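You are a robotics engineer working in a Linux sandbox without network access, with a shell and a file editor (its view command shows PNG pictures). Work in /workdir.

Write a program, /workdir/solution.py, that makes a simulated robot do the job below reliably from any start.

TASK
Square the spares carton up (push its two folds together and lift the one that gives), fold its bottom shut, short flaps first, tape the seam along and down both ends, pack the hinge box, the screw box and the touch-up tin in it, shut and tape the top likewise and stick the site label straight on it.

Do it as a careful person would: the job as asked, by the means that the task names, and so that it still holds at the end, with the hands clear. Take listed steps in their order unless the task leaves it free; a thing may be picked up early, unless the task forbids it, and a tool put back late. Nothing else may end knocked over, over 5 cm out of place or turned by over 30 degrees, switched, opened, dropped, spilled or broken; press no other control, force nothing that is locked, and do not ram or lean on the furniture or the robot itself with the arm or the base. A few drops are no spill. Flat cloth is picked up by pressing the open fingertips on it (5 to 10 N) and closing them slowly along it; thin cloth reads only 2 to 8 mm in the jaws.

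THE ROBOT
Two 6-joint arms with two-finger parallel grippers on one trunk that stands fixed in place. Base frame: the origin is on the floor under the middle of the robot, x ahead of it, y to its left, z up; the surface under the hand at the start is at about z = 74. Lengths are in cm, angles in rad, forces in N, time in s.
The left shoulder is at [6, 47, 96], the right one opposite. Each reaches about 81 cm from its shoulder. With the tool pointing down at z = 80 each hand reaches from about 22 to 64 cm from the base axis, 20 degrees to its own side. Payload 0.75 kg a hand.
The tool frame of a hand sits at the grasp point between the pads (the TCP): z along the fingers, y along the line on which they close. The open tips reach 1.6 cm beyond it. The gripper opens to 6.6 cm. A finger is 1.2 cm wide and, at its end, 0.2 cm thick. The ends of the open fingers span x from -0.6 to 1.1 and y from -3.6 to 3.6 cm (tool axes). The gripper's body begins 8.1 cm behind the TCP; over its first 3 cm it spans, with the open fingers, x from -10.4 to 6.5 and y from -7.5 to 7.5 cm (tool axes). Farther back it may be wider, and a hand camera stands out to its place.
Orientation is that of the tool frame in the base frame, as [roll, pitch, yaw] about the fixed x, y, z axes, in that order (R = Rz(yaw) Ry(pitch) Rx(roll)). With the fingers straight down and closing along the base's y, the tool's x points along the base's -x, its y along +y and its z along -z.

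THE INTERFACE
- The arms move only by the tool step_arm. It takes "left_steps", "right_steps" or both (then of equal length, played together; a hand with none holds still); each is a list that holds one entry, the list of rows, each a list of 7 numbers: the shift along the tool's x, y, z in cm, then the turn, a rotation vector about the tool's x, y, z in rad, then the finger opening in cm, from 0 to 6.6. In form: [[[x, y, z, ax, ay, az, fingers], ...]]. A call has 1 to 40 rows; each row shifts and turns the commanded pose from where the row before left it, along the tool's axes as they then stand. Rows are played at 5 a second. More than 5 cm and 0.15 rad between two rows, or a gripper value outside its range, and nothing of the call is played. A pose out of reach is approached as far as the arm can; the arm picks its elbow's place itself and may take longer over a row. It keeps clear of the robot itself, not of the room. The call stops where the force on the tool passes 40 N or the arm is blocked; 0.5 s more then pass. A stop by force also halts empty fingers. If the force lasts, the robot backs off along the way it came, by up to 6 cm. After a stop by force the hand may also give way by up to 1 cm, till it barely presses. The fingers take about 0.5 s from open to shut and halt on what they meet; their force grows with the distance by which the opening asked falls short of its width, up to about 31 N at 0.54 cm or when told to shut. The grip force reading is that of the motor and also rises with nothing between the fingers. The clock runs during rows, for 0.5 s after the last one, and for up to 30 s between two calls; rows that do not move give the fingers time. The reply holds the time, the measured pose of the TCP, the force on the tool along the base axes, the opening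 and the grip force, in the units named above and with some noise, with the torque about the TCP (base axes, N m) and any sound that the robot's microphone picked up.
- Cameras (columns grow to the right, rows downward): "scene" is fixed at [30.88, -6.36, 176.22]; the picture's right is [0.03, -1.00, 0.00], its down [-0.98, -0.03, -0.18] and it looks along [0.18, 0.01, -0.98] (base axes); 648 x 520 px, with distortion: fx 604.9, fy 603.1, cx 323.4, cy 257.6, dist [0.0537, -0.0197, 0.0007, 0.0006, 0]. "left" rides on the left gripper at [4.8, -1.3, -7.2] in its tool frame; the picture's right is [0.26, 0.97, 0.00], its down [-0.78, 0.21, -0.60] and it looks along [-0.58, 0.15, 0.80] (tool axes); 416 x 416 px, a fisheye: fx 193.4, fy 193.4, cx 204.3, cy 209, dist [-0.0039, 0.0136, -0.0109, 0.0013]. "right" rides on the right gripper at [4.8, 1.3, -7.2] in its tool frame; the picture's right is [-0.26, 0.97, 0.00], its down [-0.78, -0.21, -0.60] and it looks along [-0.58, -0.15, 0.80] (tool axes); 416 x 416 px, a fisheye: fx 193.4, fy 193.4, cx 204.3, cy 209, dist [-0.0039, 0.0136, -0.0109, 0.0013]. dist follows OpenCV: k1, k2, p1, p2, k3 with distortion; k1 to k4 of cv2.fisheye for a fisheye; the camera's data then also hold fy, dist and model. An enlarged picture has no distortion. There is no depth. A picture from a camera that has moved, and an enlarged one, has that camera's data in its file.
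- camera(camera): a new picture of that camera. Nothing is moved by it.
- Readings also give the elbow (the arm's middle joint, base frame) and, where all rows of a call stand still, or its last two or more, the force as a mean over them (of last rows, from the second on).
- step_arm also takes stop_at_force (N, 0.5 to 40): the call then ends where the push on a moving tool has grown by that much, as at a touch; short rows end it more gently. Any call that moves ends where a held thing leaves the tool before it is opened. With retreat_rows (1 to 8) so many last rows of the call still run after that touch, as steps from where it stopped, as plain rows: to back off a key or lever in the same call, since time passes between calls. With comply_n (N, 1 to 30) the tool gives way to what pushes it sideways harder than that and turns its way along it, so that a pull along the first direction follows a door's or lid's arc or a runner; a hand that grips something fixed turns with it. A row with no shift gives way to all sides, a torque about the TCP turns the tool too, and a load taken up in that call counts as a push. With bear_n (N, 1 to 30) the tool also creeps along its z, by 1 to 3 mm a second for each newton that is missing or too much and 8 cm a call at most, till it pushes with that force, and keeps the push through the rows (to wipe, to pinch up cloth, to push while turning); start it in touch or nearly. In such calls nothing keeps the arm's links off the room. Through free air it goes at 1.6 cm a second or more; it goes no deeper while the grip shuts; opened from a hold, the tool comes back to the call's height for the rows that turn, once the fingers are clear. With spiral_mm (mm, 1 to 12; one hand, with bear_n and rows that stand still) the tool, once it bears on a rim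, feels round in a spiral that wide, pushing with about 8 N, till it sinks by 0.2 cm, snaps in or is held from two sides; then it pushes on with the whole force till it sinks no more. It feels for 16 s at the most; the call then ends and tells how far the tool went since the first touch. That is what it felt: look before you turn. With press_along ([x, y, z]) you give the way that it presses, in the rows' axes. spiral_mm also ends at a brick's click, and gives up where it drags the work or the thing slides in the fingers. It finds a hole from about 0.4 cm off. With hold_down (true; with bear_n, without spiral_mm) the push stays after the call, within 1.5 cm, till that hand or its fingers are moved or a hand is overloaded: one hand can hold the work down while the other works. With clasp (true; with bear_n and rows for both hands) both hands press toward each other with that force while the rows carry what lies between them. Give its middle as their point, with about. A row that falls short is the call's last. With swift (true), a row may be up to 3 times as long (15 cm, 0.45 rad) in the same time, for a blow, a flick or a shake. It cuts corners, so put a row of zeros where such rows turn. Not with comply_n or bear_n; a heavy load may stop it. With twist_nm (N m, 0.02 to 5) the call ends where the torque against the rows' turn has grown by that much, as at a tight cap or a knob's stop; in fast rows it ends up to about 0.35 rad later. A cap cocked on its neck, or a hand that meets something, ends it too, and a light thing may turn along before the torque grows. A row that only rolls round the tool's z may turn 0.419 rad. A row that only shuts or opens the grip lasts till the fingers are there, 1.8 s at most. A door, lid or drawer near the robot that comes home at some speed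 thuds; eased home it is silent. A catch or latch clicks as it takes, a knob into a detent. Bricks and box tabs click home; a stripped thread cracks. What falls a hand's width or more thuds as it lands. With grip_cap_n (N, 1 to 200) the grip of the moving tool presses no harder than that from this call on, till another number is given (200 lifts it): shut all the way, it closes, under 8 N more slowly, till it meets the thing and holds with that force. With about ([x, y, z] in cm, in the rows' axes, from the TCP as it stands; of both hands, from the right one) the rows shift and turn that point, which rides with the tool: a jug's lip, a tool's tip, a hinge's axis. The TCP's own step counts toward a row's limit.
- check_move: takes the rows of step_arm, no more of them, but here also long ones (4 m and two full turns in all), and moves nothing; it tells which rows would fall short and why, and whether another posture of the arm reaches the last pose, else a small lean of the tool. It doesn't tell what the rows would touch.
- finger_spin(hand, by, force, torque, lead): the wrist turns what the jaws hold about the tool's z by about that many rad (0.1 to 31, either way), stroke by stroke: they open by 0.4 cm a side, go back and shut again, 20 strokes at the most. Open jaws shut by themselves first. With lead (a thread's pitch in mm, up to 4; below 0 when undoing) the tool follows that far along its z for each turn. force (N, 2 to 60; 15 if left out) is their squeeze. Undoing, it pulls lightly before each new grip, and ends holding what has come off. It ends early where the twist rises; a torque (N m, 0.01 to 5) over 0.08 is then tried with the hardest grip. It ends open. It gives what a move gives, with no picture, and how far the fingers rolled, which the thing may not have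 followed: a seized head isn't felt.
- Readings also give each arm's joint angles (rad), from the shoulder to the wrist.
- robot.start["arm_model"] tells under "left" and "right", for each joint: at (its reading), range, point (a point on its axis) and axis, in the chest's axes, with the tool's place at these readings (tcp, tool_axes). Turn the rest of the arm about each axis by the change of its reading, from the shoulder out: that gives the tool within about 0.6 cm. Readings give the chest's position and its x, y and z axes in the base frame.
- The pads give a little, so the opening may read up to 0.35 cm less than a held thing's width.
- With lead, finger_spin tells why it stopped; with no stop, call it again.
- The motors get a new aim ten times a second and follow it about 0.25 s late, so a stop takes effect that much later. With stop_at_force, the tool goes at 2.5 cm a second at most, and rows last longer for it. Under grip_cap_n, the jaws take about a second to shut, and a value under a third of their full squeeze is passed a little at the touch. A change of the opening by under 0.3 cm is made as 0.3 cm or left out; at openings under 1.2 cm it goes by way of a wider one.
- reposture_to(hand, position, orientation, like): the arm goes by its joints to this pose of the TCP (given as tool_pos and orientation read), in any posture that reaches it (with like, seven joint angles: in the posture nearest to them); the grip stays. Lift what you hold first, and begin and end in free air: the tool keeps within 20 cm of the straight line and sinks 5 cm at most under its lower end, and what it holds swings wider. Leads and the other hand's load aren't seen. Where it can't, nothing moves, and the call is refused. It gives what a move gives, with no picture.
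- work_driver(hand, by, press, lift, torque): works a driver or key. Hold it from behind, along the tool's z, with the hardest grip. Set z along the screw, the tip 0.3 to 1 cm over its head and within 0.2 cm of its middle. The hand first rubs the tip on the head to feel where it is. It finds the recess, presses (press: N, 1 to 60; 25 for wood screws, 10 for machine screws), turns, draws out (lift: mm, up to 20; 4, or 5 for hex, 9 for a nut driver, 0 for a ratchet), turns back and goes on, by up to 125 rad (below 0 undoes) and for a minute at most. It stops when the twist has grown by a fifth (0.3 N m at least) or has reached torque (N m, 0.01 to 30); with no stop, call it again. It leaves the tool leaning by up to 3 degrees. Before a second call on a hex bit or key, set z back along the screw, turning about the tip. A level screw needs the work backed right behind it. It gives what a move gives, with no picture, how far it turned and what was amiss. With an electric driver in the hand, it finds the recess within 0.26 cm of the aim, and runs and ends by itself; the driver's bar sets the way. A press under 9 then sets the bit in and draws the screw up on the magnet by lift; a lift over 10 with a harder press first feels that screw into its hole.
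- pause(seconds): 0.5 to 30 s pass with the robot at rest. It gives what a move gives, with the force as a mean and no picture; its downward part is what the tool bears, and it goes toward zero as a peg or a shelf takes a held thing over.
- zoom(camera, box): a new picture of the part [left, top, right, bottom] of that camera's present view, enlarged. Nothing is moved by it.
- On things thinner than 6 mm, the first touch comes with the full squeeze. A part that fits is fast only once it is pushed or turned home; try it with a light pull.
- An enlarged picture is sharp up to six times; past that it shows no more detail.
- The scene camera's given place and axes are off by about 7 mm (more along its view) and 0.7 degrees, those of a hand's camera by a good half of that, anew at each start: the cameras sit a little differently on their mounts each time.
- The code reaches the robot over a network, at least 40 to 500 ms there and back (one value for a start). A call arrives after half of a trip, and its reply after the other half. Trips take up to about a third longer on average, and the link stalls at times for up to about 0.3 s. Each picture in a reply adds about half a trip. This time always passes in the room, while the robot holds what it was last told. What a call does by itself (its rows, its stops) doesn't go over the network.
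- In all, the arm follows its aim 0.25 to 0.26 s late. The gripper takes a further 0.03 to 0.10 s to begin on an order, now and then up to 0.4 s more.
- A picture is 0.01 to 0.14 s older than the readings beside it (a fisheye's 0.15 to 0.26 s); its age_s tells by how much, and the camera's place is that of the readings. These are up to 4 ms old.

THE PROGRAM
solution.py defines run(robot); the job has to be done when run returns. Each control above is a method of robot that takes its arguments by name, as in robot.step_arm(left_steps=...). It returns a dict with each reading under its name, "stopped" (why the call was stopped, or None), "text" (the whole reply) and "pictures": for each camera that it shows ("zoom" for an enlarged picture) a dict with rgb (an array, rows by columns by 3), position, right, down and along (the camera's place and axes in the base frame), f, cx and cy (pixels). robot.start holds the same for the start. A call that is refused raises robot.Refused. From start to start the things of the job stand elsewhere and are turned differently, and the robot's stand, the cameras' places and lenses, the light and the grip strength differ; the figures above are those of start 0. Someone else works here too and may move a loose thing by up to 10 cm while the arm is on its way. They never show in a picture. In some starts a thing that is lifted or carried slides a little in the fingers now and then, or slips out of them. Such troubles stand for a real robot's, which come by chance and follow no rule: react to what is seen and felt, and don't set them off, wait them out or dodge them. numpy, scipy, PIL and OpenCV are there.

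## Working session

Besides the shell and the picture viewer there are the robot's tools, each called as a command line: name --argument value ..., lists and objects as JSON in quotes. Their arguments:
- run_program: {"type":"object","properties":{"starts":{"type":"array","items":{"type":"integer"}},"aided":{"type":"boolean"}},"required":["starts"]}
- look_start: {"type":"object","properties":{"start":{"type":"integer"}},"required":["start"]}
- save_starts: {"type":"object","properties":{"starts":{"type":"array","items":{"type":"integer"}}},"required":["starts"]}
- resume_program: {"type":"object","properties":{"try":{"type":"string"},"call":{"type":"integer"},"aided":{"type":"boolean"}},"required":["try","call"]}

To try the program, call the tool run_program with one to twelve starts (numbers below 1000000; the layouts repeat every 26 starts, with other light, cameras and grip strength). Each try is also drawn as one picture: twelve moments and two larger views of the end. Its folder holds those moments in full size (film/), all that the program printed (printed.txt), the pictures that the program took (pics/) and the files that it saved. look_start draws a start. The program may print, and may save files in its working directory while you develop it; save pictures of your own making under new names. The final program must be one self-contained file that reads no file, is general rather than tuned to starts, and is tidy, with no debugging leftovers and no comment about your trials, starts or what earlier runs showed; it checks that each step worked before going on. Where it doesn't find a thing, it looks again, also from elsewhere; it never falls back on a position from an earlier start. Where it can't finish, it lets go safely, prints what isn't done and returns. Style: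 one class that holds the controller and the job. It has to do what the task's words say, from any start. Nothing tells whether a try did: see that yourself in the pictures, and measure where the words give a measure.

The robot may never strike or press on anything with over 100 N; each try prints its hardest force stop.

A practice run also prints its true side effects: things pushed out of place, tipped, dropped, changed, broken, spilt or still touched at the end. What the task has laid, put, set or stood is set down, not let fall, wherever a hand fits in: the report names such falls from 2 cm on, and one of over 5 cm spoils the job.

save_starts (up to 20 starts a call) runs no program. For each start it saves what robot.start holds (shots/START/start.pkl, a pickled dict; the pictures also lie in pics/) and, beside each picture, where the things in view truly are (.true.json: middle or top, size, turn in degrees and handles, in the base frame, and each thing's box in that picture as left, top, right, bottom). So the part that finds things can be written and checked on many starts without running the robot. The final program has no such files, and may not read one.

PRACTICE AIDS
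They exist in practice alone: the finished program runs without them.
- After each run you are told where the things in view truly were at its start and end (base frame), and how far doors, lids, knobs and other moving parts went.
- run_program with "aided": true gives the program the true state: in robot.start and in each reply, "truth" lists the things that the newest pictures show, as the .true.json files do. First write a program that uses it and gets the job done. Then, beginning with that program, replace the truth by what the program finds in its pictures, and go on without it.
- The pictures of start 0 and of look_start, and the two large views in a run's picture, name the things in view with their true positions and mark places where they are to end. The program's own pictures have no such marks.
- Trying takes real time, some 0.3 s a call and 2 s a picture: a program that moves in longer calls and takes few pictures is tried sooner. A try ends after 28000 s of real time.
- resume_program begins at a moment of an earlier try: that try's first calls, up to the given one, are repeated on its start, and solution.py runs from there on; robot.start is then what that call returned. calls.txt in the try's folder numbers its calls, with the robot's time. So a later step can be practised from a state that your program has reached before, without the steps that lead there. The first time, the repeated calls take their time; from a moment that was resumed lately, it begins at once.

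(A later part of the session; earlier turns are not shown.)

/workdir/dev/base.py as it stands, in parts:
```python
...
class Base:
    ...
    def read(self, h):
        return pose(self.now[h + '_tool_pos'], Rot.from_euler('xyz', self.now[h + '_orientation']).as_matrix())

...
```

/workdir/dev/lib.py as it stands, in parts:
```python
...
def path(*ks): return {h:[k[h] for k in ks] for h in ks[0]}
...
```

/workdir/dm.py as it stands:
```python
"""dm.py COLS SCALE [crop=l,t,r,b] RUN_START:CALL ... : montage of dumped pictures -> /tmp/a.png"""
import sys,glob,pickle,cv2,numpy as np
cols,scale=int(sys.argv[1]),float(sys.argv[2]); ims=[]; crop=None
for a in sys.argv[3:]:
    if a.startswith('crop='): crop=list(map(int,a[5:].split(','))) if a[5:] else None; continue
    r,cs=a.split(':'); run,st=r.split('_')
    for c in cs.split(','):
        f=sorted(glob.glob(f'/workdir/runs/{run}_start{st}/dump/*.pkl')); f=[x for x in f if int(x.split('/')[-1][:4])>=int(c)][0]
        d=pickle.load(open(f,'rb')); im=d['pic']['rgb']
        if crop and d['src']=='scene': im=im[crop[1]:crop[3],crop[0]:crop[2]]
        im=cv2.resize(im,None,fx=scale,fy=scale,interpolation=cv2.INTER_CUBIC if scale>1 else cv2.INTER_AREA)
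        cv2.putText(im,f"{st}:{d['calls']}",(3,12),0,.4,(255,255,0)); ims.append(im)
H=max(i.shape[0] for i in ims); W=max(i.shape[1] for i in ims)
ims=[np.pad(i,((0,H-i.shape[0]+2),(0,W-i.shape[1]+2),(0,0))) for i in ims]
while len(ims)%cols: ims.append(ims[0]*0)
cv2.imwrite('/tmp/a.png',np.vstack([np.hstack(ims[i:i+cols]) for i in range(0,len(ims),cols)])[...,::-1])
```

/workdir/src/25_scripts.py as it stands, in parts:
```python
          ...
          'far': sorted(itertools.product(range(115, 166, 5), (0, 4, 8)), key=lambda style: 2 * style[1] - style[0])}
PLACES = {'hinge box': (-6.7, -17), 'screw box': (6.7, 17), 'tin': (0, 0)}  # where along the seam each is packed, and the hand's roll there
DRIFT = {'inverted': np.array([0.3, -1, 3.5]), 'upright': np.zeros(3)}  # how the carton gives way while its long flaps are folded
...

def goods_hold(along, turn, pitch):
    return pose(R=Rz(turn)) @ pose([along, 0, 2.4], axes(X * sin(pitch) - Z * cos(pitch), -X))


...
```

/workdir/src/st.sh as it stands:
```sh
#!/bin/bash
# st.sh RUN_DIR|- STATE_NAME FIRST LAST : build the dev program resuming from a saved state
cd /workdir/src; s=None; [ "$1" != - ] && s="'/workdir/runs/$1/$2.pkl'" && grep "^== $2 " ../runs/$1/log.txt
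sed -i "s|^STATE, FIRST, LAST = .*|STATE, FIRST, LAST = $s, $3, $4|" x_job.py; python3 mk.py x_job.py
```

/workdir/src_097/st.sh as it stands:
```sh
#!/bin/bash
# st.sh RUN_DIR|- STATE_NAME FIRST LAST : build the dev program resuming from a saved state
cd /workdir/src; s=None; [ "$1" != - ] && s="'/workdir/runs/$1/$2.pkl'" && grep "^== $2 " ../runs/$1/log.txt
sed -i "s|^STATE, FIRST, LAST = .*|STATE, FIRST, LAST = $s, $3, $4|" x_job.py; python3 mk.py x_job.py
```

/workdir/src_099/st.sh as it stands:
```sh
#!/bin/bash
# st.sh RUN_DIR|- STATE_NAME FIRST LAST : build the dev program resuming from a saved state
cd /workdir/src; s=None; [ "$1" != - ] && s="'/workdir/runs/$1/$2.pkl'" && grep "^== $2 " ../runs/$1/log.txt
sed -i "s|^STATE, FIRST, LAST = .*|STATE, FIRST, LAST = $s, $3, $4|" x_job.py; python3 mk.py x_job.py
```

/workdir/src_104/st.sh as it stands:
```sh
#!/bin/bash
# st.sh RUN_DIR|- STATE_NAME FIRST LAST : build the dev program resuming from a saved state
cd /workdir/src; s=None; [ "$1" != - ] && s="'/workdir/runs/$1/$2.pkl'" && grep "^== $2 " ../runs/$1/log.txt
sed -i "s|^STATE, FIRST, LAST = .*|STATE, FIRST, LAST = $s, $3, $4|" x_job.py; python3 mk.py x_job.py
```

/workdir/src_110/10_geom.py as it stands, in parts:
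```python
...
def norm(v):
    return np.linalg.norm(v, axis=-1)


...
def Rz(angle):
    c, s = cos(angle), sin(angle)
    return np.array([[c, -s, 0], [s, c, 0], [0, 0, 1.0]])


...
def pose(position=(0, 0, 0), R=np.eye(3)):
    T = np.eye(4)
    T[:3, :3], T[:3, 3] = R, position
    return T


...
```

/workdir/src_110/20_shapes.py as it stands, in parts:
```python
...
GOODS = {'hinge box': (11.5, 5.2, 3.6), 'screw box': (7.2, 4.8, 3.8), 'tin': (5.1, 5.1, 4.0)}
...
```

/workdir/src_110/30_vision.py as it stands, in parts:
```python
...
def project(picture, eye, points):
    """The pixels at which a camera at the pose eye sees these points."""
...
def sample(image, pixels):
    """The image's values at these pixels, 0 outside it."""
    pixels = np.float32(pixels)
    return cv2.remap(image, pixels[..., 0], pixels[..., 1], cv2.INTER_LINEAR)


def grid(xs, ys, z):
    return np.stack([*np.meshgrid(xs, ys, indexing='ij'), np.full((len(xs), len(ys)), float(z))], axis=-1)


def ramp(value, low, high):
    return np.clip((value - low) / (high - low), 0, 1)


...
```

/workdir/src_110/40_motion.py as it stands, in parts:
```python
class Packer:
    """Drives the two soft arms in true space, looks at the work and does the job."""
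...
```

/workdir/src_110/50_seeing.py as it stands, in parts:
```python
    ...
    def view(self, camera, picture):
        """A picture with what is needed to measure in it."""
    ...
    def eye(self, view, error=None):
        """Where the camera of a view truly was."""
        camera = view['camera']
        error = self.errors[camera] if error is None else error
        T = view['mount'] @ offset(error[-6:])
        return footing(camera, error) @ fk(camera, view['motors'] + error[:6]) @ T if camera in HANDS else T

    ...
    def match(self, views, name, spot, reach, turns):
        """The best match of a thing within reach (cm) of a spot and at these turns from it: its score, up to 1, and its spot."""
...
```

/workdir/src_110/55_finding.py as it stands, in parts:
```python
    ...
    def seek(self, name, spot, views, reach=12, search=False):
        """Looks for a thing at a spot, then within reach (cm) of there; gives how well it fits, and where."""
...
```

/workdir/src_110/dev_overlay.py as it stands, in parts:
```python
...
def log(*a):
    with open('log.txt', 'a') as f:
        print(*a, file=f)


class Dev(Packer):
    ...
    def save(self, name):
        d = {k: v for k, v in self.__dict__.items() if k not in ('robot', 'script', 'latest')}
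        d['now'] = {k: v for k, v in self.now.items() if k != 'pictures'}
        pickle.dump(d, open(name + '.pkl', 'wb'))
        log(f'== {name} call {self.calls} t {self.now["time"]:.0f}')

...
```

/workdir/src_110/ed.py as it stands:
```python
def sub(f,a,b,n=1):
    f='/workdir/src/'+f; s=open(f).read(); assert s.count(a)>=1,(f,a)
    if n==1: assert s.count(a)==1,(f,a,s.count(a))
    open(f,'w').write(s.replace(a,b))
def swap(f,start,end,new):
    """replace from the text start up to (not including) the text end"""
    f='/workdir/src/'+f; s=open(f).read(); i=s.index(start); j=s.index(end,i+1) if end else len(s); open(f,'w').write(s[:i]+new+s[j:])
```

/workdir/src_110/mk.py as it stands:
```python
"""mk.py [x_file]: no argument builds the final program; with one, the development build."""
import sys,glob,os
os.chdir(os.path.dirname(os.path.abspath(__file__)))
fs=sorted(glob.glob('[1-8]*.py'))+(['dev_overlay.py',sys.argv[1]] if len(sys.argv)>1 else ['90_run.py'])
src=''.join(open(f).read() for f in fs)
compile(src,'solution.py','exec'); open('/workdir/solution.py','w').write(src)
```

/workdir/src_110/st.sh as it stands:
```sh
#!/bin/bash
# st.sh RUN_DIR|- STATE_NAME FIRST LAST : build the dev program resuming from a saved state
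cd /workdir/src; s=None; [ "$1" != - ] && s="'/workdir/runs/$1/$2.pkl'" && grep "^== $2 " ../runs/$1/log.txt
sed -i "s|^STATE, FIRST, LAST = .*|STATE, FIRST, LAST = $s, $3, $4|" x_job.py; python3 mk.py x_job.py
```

```bash
cd /workdir; cp solution.py /tmp/sol_keep.py; cat > solution.py <<'EOF'
import numpy as np
def run(robot):
    r = robot.camera(camera='left')
    r = robot.zoom(camera='scene', box=[190, 190, 410, 390])
    for t in r.get('truth', []):
        if any(k in t['name'] for k in ('tin', 'box', 'top flap', 'inside')): print({k: t[k] for k in t if k in ('name', 'centre', 'top', 'yaw', 'tilt', 'now')})
    r = robot.camera(camera='right')
    print(robot.start['left_tool_pos'], robot.start['left_joint angles'], robot.start['left_force'], robot.start['left_torque'])
EOF
```

```text
(no output)
```

resume_program --try "110_start130" --call 384 --aided true

```text
start 130: the program ran to its end; ended at 925 s after 3 calls; force stops 0; side effects: site lacquer is still touched; site hinges is still touched; site lacquer does not stay where it was left; picture: runs/114_start130/film.png
truly, at the start (base frame, cm): hinge box middle [45.9, 22.0, 75.8], turned -91.0 degrees; spares carton inside top [45.5, -11.5, 82.8], turned -90.0 degrees; screw box middle [46.3, 9.3, 75.9], turned -115.0 degrees; touch-up tin middle [33.6, 8.6, 76.0], turned -113.0 degrees; site label middle [60.5, 13.0, 81.5], turned -90.0 degrees; spares carton left bottom flap middle [41.0, -8.0, 74.9], turned to 0.0 degrees (shut 90.0, open 0.0); spares carton front bottom flap middle [40.6, -11.5, 74.2], turned to 0.0 degrees (shut 90.0, open 0.0); spares carton left wall middle [50.0, -8.0, 74.9], turned to 2.0 degrees (shut 90.0, open 0.0); spares carton back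 bottom flap middle [40.6, -28.5, 75.2], turned to 0.0 degrees (shut 90.0, open 0.0); label feeder middle [63.1, 13.0, 77.7], turned -90.0 degrees; spares carton back wall middle [50.0, -28.5, 75.2], turned to 178.0 degrees (shut 90.0, open 0.0); spares carton left top flap middle [59.0, -8.0, 74.9], turned to 0.0 degrees (shut 90.0, open 0.0); spares carton front top flap middle [59.4, -11.5, 74.2], turned to 0.0 degrees (shut 90.0, open 0.0); spares carton back top flap middle [59.4, -28.5, 75.2], turned to 0.0 degrees (shut 90.0, open 0.0)
truly, at the end (base frame, cm): spares carton middle [31.2, -1.6, 79.2], turned 90.0 degrees; hinge box middle [40.8, -7.9, 76.5], turned -1.0 degrees; spares carton inside top [39.8, -1.6, 74.8], turned 90.0 degrees; screw box middle [42.2, 5.6, 76.6], turned -90.0 degrees; touch-up tin middle [42.5, -2.0, 78.6], turned -82.0 degrees; site label middle [60.5, 13.0, 81.5], turned -90.0 degrees; spares carton back bottom flap middle [44.2, -1.0, 74.2], turned to 90.1 degrees (shut 90.0, open 0.0); spares carton back wall middle [48.5, -1.0, 79.2], turned to 92.1 degrees (shut 90.0, open 0.0); spares carton front bottom flap middle [35.5, -1.6, 74.2], turned to 90.1 degrees (shut 90.0, open 0.0); spares carton left bottom flap middle [39.7, -9.1, 74.5], turned to 89.8 degrees (shut 90.0, open 0.0); spares carton right bottom flap middle [40.0, 6.6, 74.6], turned to 89.8 degrees (shut 90.0, open 0.0); spares carton back top flap middle [48.6, -1.0, 88.6], turned to -0.5 degrees (shut 90.0, open 0.0); spares carton left wall middle [39.9, -13.5, 79.2], turned to 87.9 degrees (shut 90.0, open 0.0); spares carton right wall middle [39.9, 10.9, 79.2], turned to 87.9 degrees (shut 90.0, open 0.0); spares carton front top flap middle [31.1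, -1.6, 88.6], turned to -1.0 degrees (shut 90.0, open 0.0); spares carton left top flap middle [39.9, -13.5, 88.2], turned to -0.0 degrees (shut 90.0, open 0.0)
truly, parts that move: spares carton left bottom flap turns from 90 (shut) to 0 (open) degrees: 0 at the start, -16.2 to 138 on the way, 89.8 at the end; spares carton front bottom flap turns from 90 (shut) to 0 (open) degrees: 0 at the start, -2.7 to 90.3 on the way, 90.1 at the end; spares carton left wall turns from 90 (shut) to 0 (open) degrees: 2 at the start, 2 to 135 on the way, 87.9 at the end; spares carton back bottom flap turns from 90 (shut) to 0 (open) degrees: 0 at the start, -0.3 to 90.3 on the way, 90.1 at the end; spares carton back wall turns from 90 (shut) to 0 (open) degrees: 178 at the start, 45 to 178 on the way, 92.1 at the end; spares carton left top flap turns from 90 (shut) to 0 (open) degrees: 0 at the start, 0 to 0 on the way, -0 at the end; spares carton front top flap turns from 90 (shut) to 0 (open) degrees: 0 at the start, -2 to 2.2 on the way, -1 at the end; spares carton back top flap turns from 90 (shut) to 0 (open) degrees: 0 at the start, -1.1 to 9 on the way, -0.5 at the end
{'name': 'hinge box', 'centre': [40.8, -7.8, 76.5], 'yaw': -1.0, 'tilt': 0}
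{'name': 'spares carton inside', 'top': [39.8, -1.5, 74.8], 'yaw': 90.0}
{'name': 'screw box', 'centre': [42.2, 5.7, 76.6], 'yaw': -90.0, 'tilt': 0}
{'name': 'touch-up tin', 'centre': [42.4, -1.9, 78.6], 'yaw': -82.0, 'tilt': 2}
{'name': 'spares carton back top flap', 'centre': [48.6, -1.0, 88.6], 'now': -0.5}
{'name': 'spares carton front top flap', 'centre': [31.1, -1.5, 88.6], 'now': -1.0}
{'name': 'spares carton left top flap', 'centre': [39.8, -13.4, 88.2], 'now': -0.0}
[42.14, -2.33, 78.7] [1.073, 0.967, 0.0, 1.014, -0.531, 0.953, 1.288] [-6.3, 10.0, 17.4] [-0.38, 0.32, -0.1]
```

```bash
cd /workdir; cp /tmp/sol_keep.py solution.py; ls runs/114_start130/pics; python3 -c "
from PIL import Image; import glob
f=sorted(glob.glob('runs/114_start130/pics/*.png')); im=[Image.open(x).convert('RGB') for x in f[-3:]]
im=[i.resize((int(i.width*520/i.height),520)) for i in im]
o=Image.new('RGB',(sum(i.width for i in im),520)); x=0
for i in im: o.paste(i,(x,0)); x+=i.width
o.save('/tmp/a.png')"
```

```text
436_left.json
436_left.png
437_zoom.json
437_zoom.png
438_right.json
438_right.png
```

View /tmp/a.png

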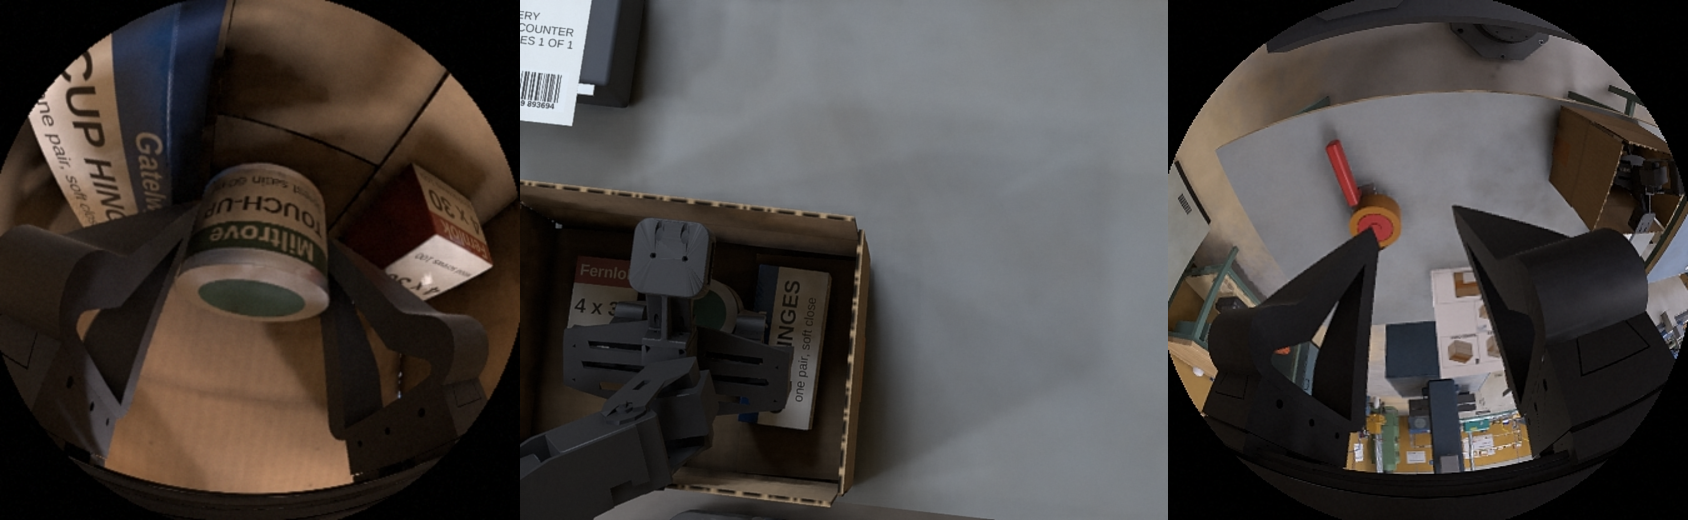

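```bash
cd /workdir; grep -B1 "find tin" runs/110_start13[1-9]/log.txt | grep -v "^--" | sed -e 's/runs.110_start//' -e 's/.log.txt//' | awk 'NR%2==1{split($0,a," "); p=a[1]" "a[2]; next}{print p, $0}' | cut -c1-120 | grep pick | head -30; cat src/30_vision.py
```

```text
131-[328] pick:1768 131:  find tin FAILED share [0.28 0.28] [29.4 24.2  0.1] true [ 29.2  24.1 175. ]
131-[330] pick:1768 131:  find tin  share [1.] [29.5 24.1  0.1] true [ 29.2  24.1 175. ]
132-[65] pick:1768 132:  find tin  share [1.] [56.1  9.3 -0. ] true [55.7  9.8 86. ]
132-[374] pick:1768 132:  find tin  share [1.] [60.2 35.   0.2] true [59.4 35.6 85. ]
133-[338] pick:1768 133:  find tin  share [1.] [29.9 20.6  0. ] true [30.3 20.3 22. ]
134-[408] pick:1768 134:  find tin FAILED share [0.22 0.  ] [32.7 23.1 -0. ] true [32.6 22.9 87. ]
134-[410] pick:1768 134:  find tin  share [1.] [32.8 23.1 -0. ] true [32.6 22.9 87. ]
135-[77] pick:1768 135:  find tin  share [0.97] [36.5 20.9  0. ] true [ 36.5  21.  161. ]
135-[384] pick:1768 135:  find tin FAILED share [0.22 0.  ] [31.4 24.8 -0.2] true [ 31.2  25.  160. ]
135-[386] pick:1768 135:  find tin  share [1.] [31.4 24.8 -0.2] true [ 31.2  25.  160. ]
136-[78] pick:1768 136:  find tin  share [1.] [33.5 17.5  0. ] true [33.2 17.1 60. ]
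137-[358] pick:1768 137:  find tin FAILED share [0. 0.] [31.5 23.5  0. ] true [ 31.5  23.5 -74. ]
137-[360] pick:1768 137:  find tin  share [1.] [31.5 23.4  0. ] true [ 31.5  23.5 -74. ]
137-[387] pick:1768 137:  find tin FAILED share [0.25 0.  ] [  31.1   26.4 -179.9] true [ 31.2  26.4 101. ]
137-[389] pick:1768 137:  find tin  share [1.] [  31.2   26.3 -179.9] true [ 31.2  26.4 101. ]
138-[337] pick:1768 138:  find tin FAILED share [0.34 0.34] [29.9 31.1 -0. ] true [  29.8   31.  -164. ]
138-[339] pick:1768 138:  find tin  share [1.] [29.9 31.1 -0. ] true [  29.8   31.  -164. ]
139-[348] pick:1768 139:  find tin FAILED share [0.22 0.22] [32.4 34.5  0. ] true [ 32.5  34.3 -15. ]
139-[350] pick:1768 139:  find tin  share [1.] [32.4 34.5  0. ] true [ 32.5  34.3 -15. ]
# ---------------------------------------------------------------- pictures

def camera_pose(picture):
    R = Rotation.from_matrix(np.column_stack([picture['right'], picture['down'], picture['along']]))
    return pose(picture['position'], R.as_matrix())


def project(picture, eye, points):
    """The pixels at which a camera at the pose eye sees these points."""
    d = (np.asarray(points, float) - eye[:3, 3]) @ eye[:3, :3]
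    x, y, z = d[..., 0], d[..., 1], d[..., 2]
    if picture.get('model') == 'fisheye':
        r = np.hypot(x, y) + 1e-9
        angle = np.arctan2(r, z)
        scale = angle * np.polyval([*picture['dist'][::-1], 1], np.minimum(angle, 1.3) ** 2) / r
        x, y = x * scale, y * scale
    else:
        x, y = x / z, y / z
        k1, k2, p1, p2, k3 = picture.get('dist', np.zeros(5))
        r2 = np.minimum(x * x + y * y, 1.5)
        scale = 1 + r2 * (k1 + r2 * (k2 + r2 * k3))
        x, y = x * scale + 2 * p1 * x * y + p2 * (r2 + 2 * x * x), y * scale + 2 * p2 * x * y + p1 * (r2 + 2 * y * y)
    return np.stack([picture['cx'] + picture['f'] * x, picture['cy'] + picture.get('fy', picture['f']) * y], axis=-1)


def sample(image, pixels):
    """The image's values at these pixels, 0 outside it."""
    pixels = np.float32(pixels)
    return cv2.remap(image, pixels[..., 0], pixels[..., 1], cv2.INTER_LINEAR)


def grid(xs, ys, z):
    return np.stack([*np.meshgrid(xs, ys, indexing='ij'), np.full((len(xs), len(ys)), float(z))], axis=-1)


def ramp(value, low, high):
    return np.clip((value - low) / (high - low), 0, 1)


def table_grey(picture):
    points = grid(np.arange(36, 75), np.arange(-62, 40), TABLE)
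    rgb = sample(picture['rgb'], project(picture, camera_pose(picture), points)).reshape(-1, 3) + 1.0
    light = rgb.mean(axis=1)
    plain = (np.abs(rgb[:, 0] - rgb[:, 2]) < 0.34 * light) & (light > 0.55 * np.percentile(light[light > 2], 80))
    return np.float32(np.median(rgb[plain], axis=0))


def colours(view, pixels):
    """How well a view fits each of the things' colours at these pixels, from 0 to 1."""
    values = sample(view['image'], pixels)
    rgb, known = values[..., :3], values[..., 3]
    r, g, b = rgb.transpose(2, 0, 1) + 0.03
    warm, rosy, light = (r - b) / (r + b), (r - g) / (r + g), rgb.mean(axis=2)
    card = ramp(warm, 0.12, 0.22) * ramp(warm, 0.56, 0.48) * ramp(rosy, 0.24, 0.18) * ramp(light, 0.1, 0.2)
    return {'card': card, 'face': card * ramp(light, 0.45, 0.75), 'lit card': ramp(warm, 0.12, 0.22) * ramp(light, 0.33, 0.55),
            'orange': ramp(warm, 0.42, 0.55) * ramp(rosy, 0.42, 0.34),
            'red': ramp(rosy, 0.04, 0.14) * ramp(rosy / np.maximum(warm, 0.01), 0.6, 0.8),
            'blue': ramp(warm, -0.04, -0.16) * ramp(light, 0.15, 0.3),
            'green': ramp(rosy, -0.03, -0.08) * ramp(g - b, 0, 0.04),
            'white': ramp(light, 0.95, 1.25) * ramp(np.abs(warm), 0.2, 0.1),
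            'pale': ramp(light, 0.55, 1.05),
            'plain': ramp(light, 0.45, 0.7) * ramp(warm, 0.26, 0.12),
            'paper': 0.5 + np.clip(light + 3 * warm - 1, -0.5, 0.5) * ramp(warm, 0.22, 0.14) * ramp(light, 0.35, 0.5),
            'dark': ramp(light, 0.7, 0.5) * ramp(np.abs(warm), 0.3, 0.2) * known,
            'known': known, 'rgb': rgb, 'rosy': rosy}


def balanced(picture, grey):
    """The picture in shares of the table's grey, with a fourth channel that tells where it shows anything."""
    rgb = cv2.GaussianBlur(np.float32(picture['rgb']), (0, 0), 0.7) / grey
    rows, columns = np.indices(rgb.shape[:2])
    known = (np.hypot(columns - picture['cx'], rows - picture['cy']) < 195) | (picture.get('model') != 'fisheye')
    return np.dstack([rgb, np.float32(known)])


def cast(origin, points, parts):
    """The colour that each ray from the origin through the points meets first, '' for none."""
    depth, first = np.full(points.shape[:-1], np.inf), np.full(points.shape[:-1], -1)
    for i, (_, frame, half, rounded) in enumerate(parts):
        start, way = app(inv(frame), origin) / half, (points - origin) @ frame[:3, :3] / half + 1e-9
        ends = (-1 - start) / way, (1 - start) / way
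        near, far = np.minimum(*ends).max(axis=-1), np.maximum(*ends).min(axis=-1)
        hit = (0 < near) & (near < far) & (near < depth)
        if rounded:
            hit &= norm((start + near[..., None] * way)[..., :2]) < 1
        depth[hit], first[hit] = near[hit], i
    return np.array([p[0] for p in parts] + [''])[first]


def hidden(origin, points, balls):
    """Whether one of the balls lies between the origin and each point."""
    way, covered = points - origin, np.zeros(points.shape[:-1], bool)
    distance = norm(way)
    for to, radius in zip(balls[:, :3] - origin, balls[:, 3]):
        along = way @ to / distance
        covered |= (along > math.sqrt(max(0, to @ to - radius ** 2))) & (along < distance + 1)
    return covered


def edge_points(half, rounded):
    """Points along a part's edges and the edges' directions, in its own frame and in half sizes."""
    if rounded:
        angles = np.linspace(0, 2 * math.pi, 32, endpoint=False)
        c, s = np.cos(angles), np.sin(angles)
        return np.column_stack([c, s, np.ones(32)]), np.column_stack([-s, c, np.zeros(32)])
    points, directions = [], []
    for axis in np.flatnonzero(half > 0.5):
        steps = np.linspace(-1, 1, int(5 * math.sqrt(half[axis])) + 4)[1:-1]
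        for corner, step in itertools.product(itertools.product((-1, 1), repeat=2), steps):
            if half[2] > 0.05 or corner[1] > 0:
                points.append(np.insert(np.array(corner, float), axis, step))
                directions.append(np.eye(3)[axis])
    return np.array(points), np.array(directions)


def placed_points(parts, index, local):
    frames, halves = (np.array([p[k] for p in parts])[index] for k in (1, 2))
    return np.einsum('nij,nj->ni', frames[:, :3, :3], local * halves) + frames[:, :3, 3]


def outline(view, eye, parts, reach):
    """Matches the outlines of a thing's colours with edges up to reach (cm) away in the picture.

    Gives the parts' numbers, points in their frames, the pixels found for them and the edges' normals there.
    """
    picture, origin = view['picture'], eye[:3, 3]
    marks = [(i, *edge_points(p[2], p[3])) for i, p in enumerate(parts) if p[0] in TRACED]
    index = np.concatenate([[i] * len(points) for i, points, _ in marks])
    local, directions = (np.vstack([m[k] for m in marks]) for k in (1, 2))
    points, colour = placed_points(parts, index, local), np.array([p[0] for p in parts])[index]
    directions = placed_points(parts, index, local + directions) - points
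    directions /= norm(directions)[:, None]
    side = np.cross(directions, points - origin)
    side /= norm(side)[:, None] + 1e-9
    pixel = norm(points - origin) / picture['f']
    offsets = np.column_stack([-2.5 * pixel, -0.2 * pixel, 0.2 * pixel, 2.5 * pixel])
    seen = cast(origin, points[:, None] + offsets[..., None] * side[:, None], parts)
    own = seen == colour[:, None]
    side[own[:, 3]] *= -1
    at = project(picture, eye, points)
    keep = (own[:, 0] == own[:, 1]) & (own[:, 1] != own[:, 2]) & (own[:, 2] == own[:, 3]) & (seen != 'any').all(axis=1)
    keep &= (colour != 'pale') | (seen == 'dark').any(axis=1)
    keep &= (sample(view['image'], at[None])[0, :, 3] > 0.9) & ~hidden(origin, points, view['arms'])
    if not keep.any():
        return index[keep], local[keep], at[keep], at[keep], 0
    index, local, points, colour, directions, side, at = (a[keep] for a in (index, local, points, colour, directions, side, at))
    normal = (project(picture, eye, points + 0.05 * directions) - at)[:, ::-1] * [1, -1]
    normal *= np.sign(((project(picture, eye, points + 0.05 * side) - at) * normal).sum(axis=1, keepdims=True)) / norm(normal)[:, None]
    span = np.maximum(reach / pixel[keep], 1.5)[:, None]
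    steps = np.arange(-math.ceil(span.max()) - 3, math.ceil(span.max()) + 3.1, 0.5)
    maps = colours(view, at[:, None] + steps[:, None] * normal[:, None])
    fits, dark, known = sum(maps[c] * (colour == c)[:, None] for c in set(colour)), maps['dark'], maps['known']
    drop = (fits[:, :-12] + fits[:, 3:-9] - fits[:, 9:-3] - fits[:, 12:]) / 2 * (known[:, 12:] > 0.9) * (np.abs(steps[6:-6]) <= span)
    trusted = (colour == 'pale') | (colour == 'card') & ~hidden(origin, points, view['arms'] * [1, 1, 1, 1.8])
    drop *= (np.minimum(dark[:, 12:], dark[:, 9:-3]) < 0.5) | trusted[:, None]
    best = (drop - 0.15 * np.abs(steps[6:-6]) / span).argmax(axis=1)
    found = at + steps[6:-6][best][:, None] * normal
    profile = sample(view['image'], found[:, None] + np.linspace(-2.5, 2.5, 11)[:, None] * normal[:, None])[..., :3]
    contrast = profile[:, :1] - profile[:, -1:]
    share = np.clip(((profile - profile[:, -1:]) * contrast).sum(axis=2) / ((contrast ** 2).sum(axis=2) + 1e-6), 0, 1)
    found += ((share.sum(axis=1) - 0.5) / 2 - 2.5)[:, None] * normal
    good = drop[np.arange(len(best)), best] > 0.35
    return index[good], local[good], found[good], normal[good], len(good)


TRACED = ('card', 'face', 'red', 'blue', 'green', 'pale', 'plain')

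ERROR_SPREAD = (np.repeat([0.7, 1.2, 0.012], [2, 1, 3]),  # of the scene camera's place and axes
                np.repeat([0.04, 0.4, 0.006, 0.001, 0.3, 0.5, 0.006], [6, 3, 2, 1, 2, 1, 3]))  # of an arm's joints, footing, camera
NUDGE = 0.001


def spread(spot):
    """How far each value of a spot may be off; a carton with all its flaps shut has a fixed shape."""
    return np.array([3, 3, 10, 1.5, 0.1, 0.1, 0.1, 0.1] if min(spot[4:], default=0) > 89 else [3.0, 3, 10, 6, 15, 15, 15, 15])[:len(spot)]


def nudges(spreads):
    return np.vstack([0 * spreads, NUDGE * np.diag(spreads)])
```

```bash
cd /workdir; python3 dm.py 4 1 110_137:359 110_139:349 110_131:329 110_133:339 >/dev/null; cat src/50_seeing.py
```

```text
    # ------------------------------------------------------------ looking

    def view(self, camera, picture):
        """A picture with what is needed to measure in it."""
        if camera not in self.grey:
            self.grey[camera] = table_grey(picture)
        arms = [self.balls(h, self.joints(h), self.width(h)) for h in HANDS if h != camera]
        if camera in HANDS:
            arms.append(carried(self.tool(camera), finger_balls(self.width(camera)) * [1, 1, 1, 1.35]))
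        view = {'camera': camera, 'picture': picture, 'image': balanced(picture, self.grey[camera]),
                'arms': np.vstack(arms), 'mount': camera_pose(picture)}
        if camera in HANDS:
            view.update(motors=self.motors(camera), mount=inv(self.reading(camera)) @ view['mount'])
        return view

    def look(self, camera):
        return self.view(camera, self.call('camera', camera=camera)['pictures'][camera])

    def looks(self, name):
        """Views by the scene camera and by each empty hand that is near the thing."""
        near = [h for h in HANDS if self.load[h] is NO_LOAD and norm(self.aim(h)[:2, 3] - self.spots[name][:2]) < 42]
        self.latest = [self.look(camera) for camera in (*near, 'scene')]
        return self.latest

    def eye(self, view, error=None):
        """Where the camera of a view truly was."""
        camera = view['camera']
        error = self.errors[camera] if error is None else error
        T = view['mount'] @ offset(error[-6:])
        return footing(camera, error) @ fk(camera, view['motors'] + error[:6]) @ T if camera in HANDS else T

    def overhead(self, views, points, names):
        """The maps of the named colours at these points, blended from all views, and the weight that each view has at each point."""
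        sums, weights = dict.fromkeys(names, 0), []
        for view in views:
            eye = self.eye(view)
            maps, way = colours(view, project(view['picture'], eye, points)), eye[:3, 3] - points
            weight = maps['known'] * ramp(way[..., 2] / norm(way), 0.55, 0.9) * (way @ eye[:3, 2] < 0)
            weights.append(np.float32(weight * ~hidden(eye[:3, 3], points, view['arms']) * np.minimum(view['picture']['f'] / norm(way), 10)))
            for c in names:
                sums[c] = sums[c] + (maps[c].T * weights[-1].T).T
        return {c: np.float32(sums[c].T / (sum(weights).T + 0.05)).T for c in names}, np.array(weights)

    def table_edge(self, views, points, contrast):
        """The first row of these points on the table's plane at which the table ends in a straight line, or the view does."""
        maps, weights = self.overhead(views, points, ['rgb'])
        balls = np.insert(points.reshape(-1, 3), 3, 2.5, axis=1)
        bare = np.min([gaps(balls, self.obstacles[name]) for name in ('carton', 'label', 'gun', *GOODS)], axis=0) > 0
        usable = (weights.sum(axis=0) > 1) & bare.reshape(points.shape[:2])
        change = np.ma.masked_array(maps['rgb'][4:] - maps['rgb'][:-4], np.dstack([~(usable[4:] & usable[:-4])] * 3))
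        strength = norm(np.ma.median(change, axis=1).filled(1))
        return points[3 + np.argmax(np.r_[strength, 1] > contrast), 0]

    def seam(self, view, rim):
        """The dark line between the long flaps: how plain it is, how far it lies off the rim's middle and how far it is turned."""
        best, across = (0, 0, 0), np.arange(-50, 51) * 0.06
        maps, weights = self.overhead([view], app(rim, grid(np.arange(-44, 45) / 4, across, 0)), ['rgb', 'card'])
        light = maps['rgb'].mean(axis=2) + 0.05
        beside, card = (np.minimum(np.roll(a, 7, 1), np.roll(a, -7, 1)) for a in (light, maps['card'] * (weights[0] > 0.3)))
        groove = np.clip(1 - light / beside, 0, 0.5) * card
        for turn in np.arange(-7, 7.1, 0.25):
            line = sum(np.roll(row, -round((i - 44) / 4 * sin(turn) / 0.06)) for i, row in enumerate(groove)) / 4
            best = max(best, (line.max() - np.median(line), across[line.argmax()], turn))
        return best

    def match(self, views, name, spot, reach, turns):
        """The best match of a thing within reach (cm) of a spot and at these turns from it: its score, up to 1, and its spot."""
        parts = shape(name, spot)
        height = max(p[1][2, 3] for p in parts)
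        radius = max(norm(p[1][:2, 3] - spot[:2]) + norm(p[2]) for p in parts) + 2
        step = max(0.3, radius / 50)
        inner, outer = (np.arange(-int(r / step), int(r / step) + 1) * step for r in (radius, radius + reach))
        maps, weights = self.overhead(views, grid(spot[0] + outer, spot[1] + outer, height), {p[0] for p in parts} - {'any'})
        unseen = np.float32(0.35 * ramp(weights.sum(axis=0), 0.5, 0))
        origin = np.average([self.eye(view)[:3, 3] for view in views], axis=0, weights=weights.sum(axis=(1, 2)) + 1e-9)
        best = (-1, spot)
        for turn in turns:
            turned = np.r_[spot[:2], spot[2] + turn, spot[3:]]
            seen, score = cast(origin, grid(spot[0] + inner, spot[1] + inner, height), shape(name, turned)), 0
            for colour, values in maps.items():
                inside = seen == colour
                around = (cv2.blur(np.float32(inside), (9, 9)) > 0.1) & ~inside & (seen != 'any')
                template = np.float32(inside / max(1, inside.sum()) - around / max(1, around.sum()))
                score = score + cv2.matchTemplate(values + unseen, template, cv2.TM_CCORR) / len(maps)
            where = np.array(np.unravel_index(score.argmax(), score.shape))
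            if score.max() > best[0]:
                best = (float(score.max()), np.r_[turned[:2] + (where - (len(score) - 1) / 2) * step, turned[2:]])
        return best

    def fit(self, views, spots, reaches, calibrate=False):
        """Moves the things (and the cameras' and joints' errors) till their outlines lie on those in the views.

        Gives the spots, and for each thing the share of its outline that the better views show there.
        """
        state = {name: np.array(spot, float) for name, spot in spots.items()}
        prior = {name: (spot.copy(), spread(spot)) for name, spot in state.items()}
        for camera in {view['camera'] for view in views} if calibrate else ():
            state[camera] = self.errors[camera].copy()
            prior[camera] = (0, ERROR_SPREAD[camera in HANDS])
        ends = np.cumsum([0] + [len(x) for x in state.values()])
        columns = {key: slice(a, b) for key, a, b in zip(state, ends, ends[1:])}
        for reach in reaches:
            bodies = {name: [shape(name, state[name] + d) for d in nudges(prior[name][1])] for name in spots}
            slopes, misses, noise, shares = [], [], [], {name: [0.0] for name in spots}
            for view in views:
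                camera, picture = view['camera'], view['picture']
                eyes = [self.eye(view, state[camera] + d) for d in nudges(prior[camera][1])] if calibrate else [self.eye(view)]
                for name, body in bodies.items():
                    index, local, found, normal, count = outline(view, eyes[0], body[0], reach)
                    if len(index) < 4:
                        continue
                    points = [placed_points(parts, index, local) for parts in body]
                    slope = np.zeros((len(index), ends[-1]))
                    for key, pairs in ((name, [(eyes[0], p) for p in points]), (camera, [(e, points[0]) for e in eyes])):
                        miss = np.column_stack([((project(picture, *pair) - found) * normal).sum(axis=1) for pair in pairs])
                        if key in columns:
                            slope[:, columns[key]] = (miss[:, 1:] - miss[:, :1]) / NUDGE
                    pixel = norm(points[0] - eyes[0][:3, 3]) / picture['f']
                    slopes.append(slope), misses.append(miss[:, 0]), noise.append(np.hypot(0.4, max(0.06, reach / 5) / pixel))
                    shares[name].append((np.abs(miss[:, 0]) < np.hypot(0.8, 0.2 / pixel)).sum() / max(count, 20))
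            if not slopes:
                return spots, dict.fromkeys(spots, 0.0)
            noise = np.concatenate(noise)
            slope, miss = np.vstack(slopes) / noise[:, None], np.concatenate(misses) / noise
            drift, step = np.concatenate([(state[key] - prior[key][0]) / prior[key][1] for key in state]), np.zeros(ends[-1])
            for _ in range(8):
                weighted = slope.T / (1 + (miss + slope @ step) ** 2) / 6
                step = -np.linalg.solve(weighted @ slope + np.eye(ends[-1]), weighted @ miss + drift)
            for key in state:
                state[key] += step[columns[key]] * prior[key][1]
        for camera in state.keys() - spots.keys():
            if camera in HANDS:
                self.q[camera] = self.q[camera] + (state[camera] - self.errors[camera])[:6]
            self.errors[camera] = state[camera]
        return {name: state[name] for name in spots}, {name: sorted(found)[-1 - len(found) // 5] for name, found in shares.items()}
```

View /tmp/a.png

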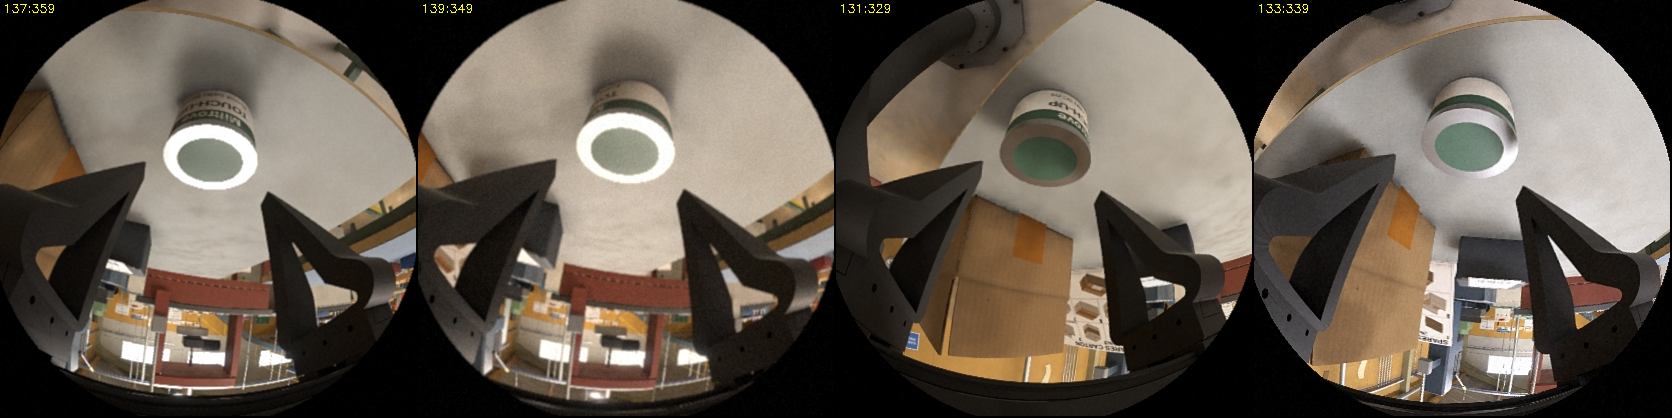

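```bash
cd /workdir/src; ./st.sh - - 0 99; cat > /tmp/t.py <<'EOF'
import sys,os,glob,pickle,re,numpy as np
sys.path.insert(0,'/workdir'); os.chdir('/tmp'); import solution as S
def load(f):
    d=pickle.load(open(f,'rb')); b=S.Packer.__new__(S.Packer)
    b.now=d['now']; b.errors=d['errors']; b.grey=d['grey']; b.spots=dict(d['spots']); b.load={h:S.NO_LOAD for h in S.HANDS}; b.jaw={h:6.6 for h in S.HANDS}; b.obstacles={}
    return b,b.view(d['src'],d['pic']),d
for run in sorted(glob.glob('/workdir/runs/110_*')+glob.glob('/workdir/runs/104_*')):
    L=open(run+'/log.txt').read().split('\n')
    for i,l in enumerate(L):
        if 'find tin' in l and 'pick' in L[i-1]:
            c=int(re.match(r'\[(\d+)',L[i-1])[1])+1; f=f'{run}/dump/{c:04d}_left.pkl'
            if not os.path.exists(f) or os.path.exists(f'{run}/dump/{c+1:04d}_scene.pkl'): continue
            b,v,d=load(f); sp=b.spots['tin']
            rgb=S.sample(v['image'],S.project(v['picture'],b.eye(v),S.grid(sp[0]+np.arange(-.5,.6,.2),sp[1]+np.arange(-.5,.6,.2),78)))[...,:3].mean((0,1))+.03
            r,g,bl=rgb
            print(run[-12:],c,rgb.round(2),round((r-g)/(r+g),3),round(g-bl,3),*[np.round(x,2) for x in b.seek('tin',sp,[v])])
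EOF
python3 /tmp/t.py
```

```text
/104_start27 327 [0.45 0.58 0.52] -0.125 0.069 0.41 [29.48 24.09  0.03]
/104_start33 371 [0.94 1.1  1.13] -0.079 -0.026 0.0 [31.51 23.43 -0.01]
/104_start36 337 [0.36 0.48 0.39] -0.143 0.089 0.38 [28.48 16.2  -0.  ]
/104_start40 340 [0.56 0.69 0.63] -0.103 0.054 1.0 [30.26 23.11  0.02]
/104_start44 80 [0.66 0.81 0.75] -0.101 0.063 1.0 [34.11 20.98  0.01]
/104_start50 326 [1.02 1.16 1.15] -0.063 0.012 0.41 [38.04 27.21 -0.02]
110_start130 79 [0.53 0.64 0.6 ] -0.092 0.037 1.0 [33.42  8.89  0.  ]
110_start130 375 [0.65 0.8  0.75] -0.099 0.045 1.0 [58.55 38.59 -0.13]
110_start130 403 [0.62 0.76 0.71] -0.098 0.041 1.0 [58.34 38.55  0.09]
110_start131 329 [0.42 0.53 0.46] -0.12 0.074 0.28 [29.52 24.03  0.07]
110_start132 66 [0.6  0.73 0.67] -0.098 0.054 1.0 [56.14  9.3  -0.02]
110_start132 375 [0.65 0.79 0.74] -0.098 0.053 1.0 [60.15 35.02  0.22]
110_start133 339 [0.71 0.87 0.8 ] -0.107 0.071 1.0 [29.94 20.62  0.05]
110_start134 409 [0.71 0.8  0.8 ] -0.06 -0.001 0.22 [31.17 23.1  -0.03]
110_start135 78 [0.65 0.8  0.76] -0.101 0.04 0.97 [36.5  20.86  0.  ]
110_start135 385 [0.81 0.92 0.93] -0.063 -0.012 0.22 [29.61 24.54 -0.23]
110_start136 79 [0.67 0.82 0.76] -0.1 0.059 1.0 [33.52 17.46  0.05]
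110_start137 359 [0.88 0.97 0.97] -0.05 0.007 0.0 [31.46 23.46  0.  ]
110_start137 388 [0.92 1.02 1.01] -0.05 0.01 0.25 [  29.55   26.17 -179.87]
110_start138 338 [0.44 0.57 0.5 ] -0.131 0.071 0.34 [29.97 31.02 -0.05]
110_start139 349 [0.89 0.98 0.96] -0.05 0.021 0.22 [32.43 34.43  0.02]
110_start140 346 [0.37 0.5  0.43] -0.153 0.069 0.41 [29.19 17.65 -0.02]
110_start140 367 [0.39 0.53 0.46] -0.152 0.071 0.41 [29.1  17.61 -0.18]
110_start141 80 [0.63 0.75 0.7 ] -0.092 0.052 1.0 [32.74 16.48  0.  ]
110_start141 380 [0.76 0.84 0.83] -0.053 0.012 0.31 [40.05 31.47 -0.16]
```

```bash
cd /workdir/src; cat > /tmp/e.py <<'EOF'
from ed import *
sub('30_vision.py',"'green': ramp(rosy, -0.03, -0.08) * ramp(g - b, 0, 0.04),","'green': ramp(rosy, -0.025, -0.06) * ramp(g - 0.35 * r - 0.65 * b, 0.005, 0.04),")
sub('30_vision.py',"trusted = (colour == 'pale') | (colour","trusted = np.isin(colour, ('pale', 'green')) | (colour")
sub('25_scripts.py',"PLACES = {'hinge box': (-6.7, -17), 'screw box': (6.7, 17), 'tin': (0, 0)}","PLACES = {'hinge box': (-7, -20), 'screw box': (6.7, 19), 'tin': (0.3, 0)}")
sub('25_scripts.py','''def goods_hold(along, turn, pitch):
    return pose(R=Rz(turn)) @ pose([along, 0, 2.4],''','''def goods_hold(name, along, turn, pitch):
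    return pose(R=Rz(turn)) @ pose([along, 0, GOODS[name][2] - 1.2],''')
sub('60_job.py','goods_hold(along, turn, pitch)','goods_hold(name, along, turn, pitch)')
EOF
PYTHONPATH=. python3 /tmp/e.py; ./st.sh - - 0 99; python3 /tmp/t.py | cut -c1-17,45-100 | paste - - ; cat > /tmp/t2.py <<'EOF'
exec(open('/tmp/t.py').read().split('for run in')[0])
for run in sorted(glob.glob('/workdir/runs/110_*')+glob.glob('/workdir/runs/104_*')+glob.glob('/workdir/runs/09[79]_*')):
    if not os.path.exists(run+'/1.pkl') or not os.path.exists(run+'/dump'): continue
    st=pickle.load(open(run+'/1.pkl','rb')); vs=[]
    for f in sorted(glob.glob(run+'/dump/*.pkl')):
        if int(os.path.basename(f)[:4])<=st['calls']: b,v,d=load(f); vs.append(v)
    b.errors=st['errors']; out=[]
    for views in (vs,vs[:1]):
        sh,sp=b.seek('tin',np.array([44,18,0.]),views,30,True); out+=[round(sh,2),round(S.norm((sp-st['spots']['tin'])[:2]),1),round(b.match(views,'tin',np.array([44,18,0.]),30,[0])[0],2)]
    print(run[-12:],*out)
EOF
python3 /tmp/t2.py | paste - -
```

```text
/104_start27 327 69 1.0 [29.45 24.14  0.04]	/104_start33 371 026 1.0 [31.56 23.44 -0.02]
/104_start36 337 89 1.0 [28.51 16.26 -0.  ]	/104_start40 340 54 1.0 [30.26 23.12  0.02]
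/104_start44 80 [3 1.0 [34.11 20.98  0.01]	/104_start50 326 12 1.0 [38.01 27.22 -0.02]
110_start130 79 [7 1.0 [33.43  8.89  0.01]	110_start130 375 45 1.0 [58.54 38.6  -0.13]
110_start130 403 41 1.0 [58.35 38.56  0.09]	110_start131 329 4 1.0 [29.5  24.09  0.07]
110_start132 66 [4 1.0 [56.14  9.3  -0.02]	110_start132 375 53 1.0 [60.16 35.03  0.22]
110_start133 339 71 1.0 [29.94 20.62  0.05]	110_start134 409 01 0.81 [32.74 23.02 -0.04]
110_start135 78 [ 1.0 [36.48 20.84  0.  ]	110_start135 385 012 0.91 [31.19 24.72 -0.24]
110_start136 79 [1.0 [33.53 17.47  0.05]	110_start137 359 7 1.0 [31.46 23.45  0.  ]
110_start137 388  0.97 [  31.17   26.28 -179.88]	110_start138 338 71 1.0 [29.93 31.08 -0.05]
110_start139 349 1 0.91 [32.43 34.39  0.02]	110_start140 346 69 1.0 [28.6  16.17 -0.01]
110_start140 367 71 1.0 [28.5  16.15 -0.18]	110_start141 80 [2 1.0 [32.75 16.49  0.  ]
110_start141 380 12 0.94 [41.59 31.68 -0.16]	
/097_start38 0.9 0.0 0.82 1.0 0.0 0.93	/097_start52 1.0 0.0 0.87 1.0 0.0 0.9
/097_start57 1.0 0.0 0.9 1.0 0.0 0.89	/097_start68 1.0 0.0 0.83 1.0 0.0 0.88
/097_start71 1.0 0.0 0.84 1.0 0.0 0.84	/097_start73 1.0 0.0 0.84 1.0 0.0 0.85
/097_start75 1.0 0.0 0.86 1.0 0.0 0.86	/097_start89 1.0 0.0 0.83 1.0 0.0 0.85
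/099_start27 1.0 0.0 0.79 1.0 0.0 0.89	/099_start33 1.0 0.0 0.87 1.0 0.0 0.9
/099_start36 1.0 0.0 0.87 1.0 0.0 0.91	/099_start38 0.9 0.0 0.82 1.0 0.0 0.93
/099_start39 1.0 0.0 0.87 1.0 0.0 0.9	/099_start40 1.0 0.0 0.88 1.0 0.0 0.91
/099_start71 1.0 0.0 0.84 1.0 0.0 0.84	/099_start75 1.0 0.0 0.86 1.0 0.0 0.85
/104_start27 1.0 0.0 0.78 1.0 0.0 0.86	/104_start33 1.0 0.0 0.87 1.0 0.0 0.9
/104_start36 1.0 0.0 0.87 1.0 0.0 0.91	/104_start40 1.0 0.0 0.89 1.0 0.0 0.92
/104_start44 1.0 0.0 0.91 1.0 0.0 0.92	/104_start50 1.0 0.0 0.92 1.0 0.0 0.92
110_start130 1.0 0.0 0.89 1.0 0.0 0.89	110_start131 1.0 0.0 0.83 1.0 0.1 0.86
110_start132 1.0 0.0 0.77 1.0 0.0 0.8	110_start133 1.0 0.0 0.87 1.0 0.0 0.89
110_start134 1.0 0.0 0.87 1.0 0.0 0.9	110_start135 1.0 0.0 0.88 1.0 0.0 0.88
110_start136 1.0 0.0 0.82 1.0 0.1 0.83	110_start137 1.0 0.0 0.87 1.0 0.0 0.87
110_start138 1.0 0.0 0.93 1.0 0.0 0.91	110_start139 1.0 0.0 0.88 1.0 0.0 0.87
110_start140 1.0 0.0 0.88 1.0 0.0 0.91	110_start141 1.0 0.0 0.91 1.0 0.0 0.9
```

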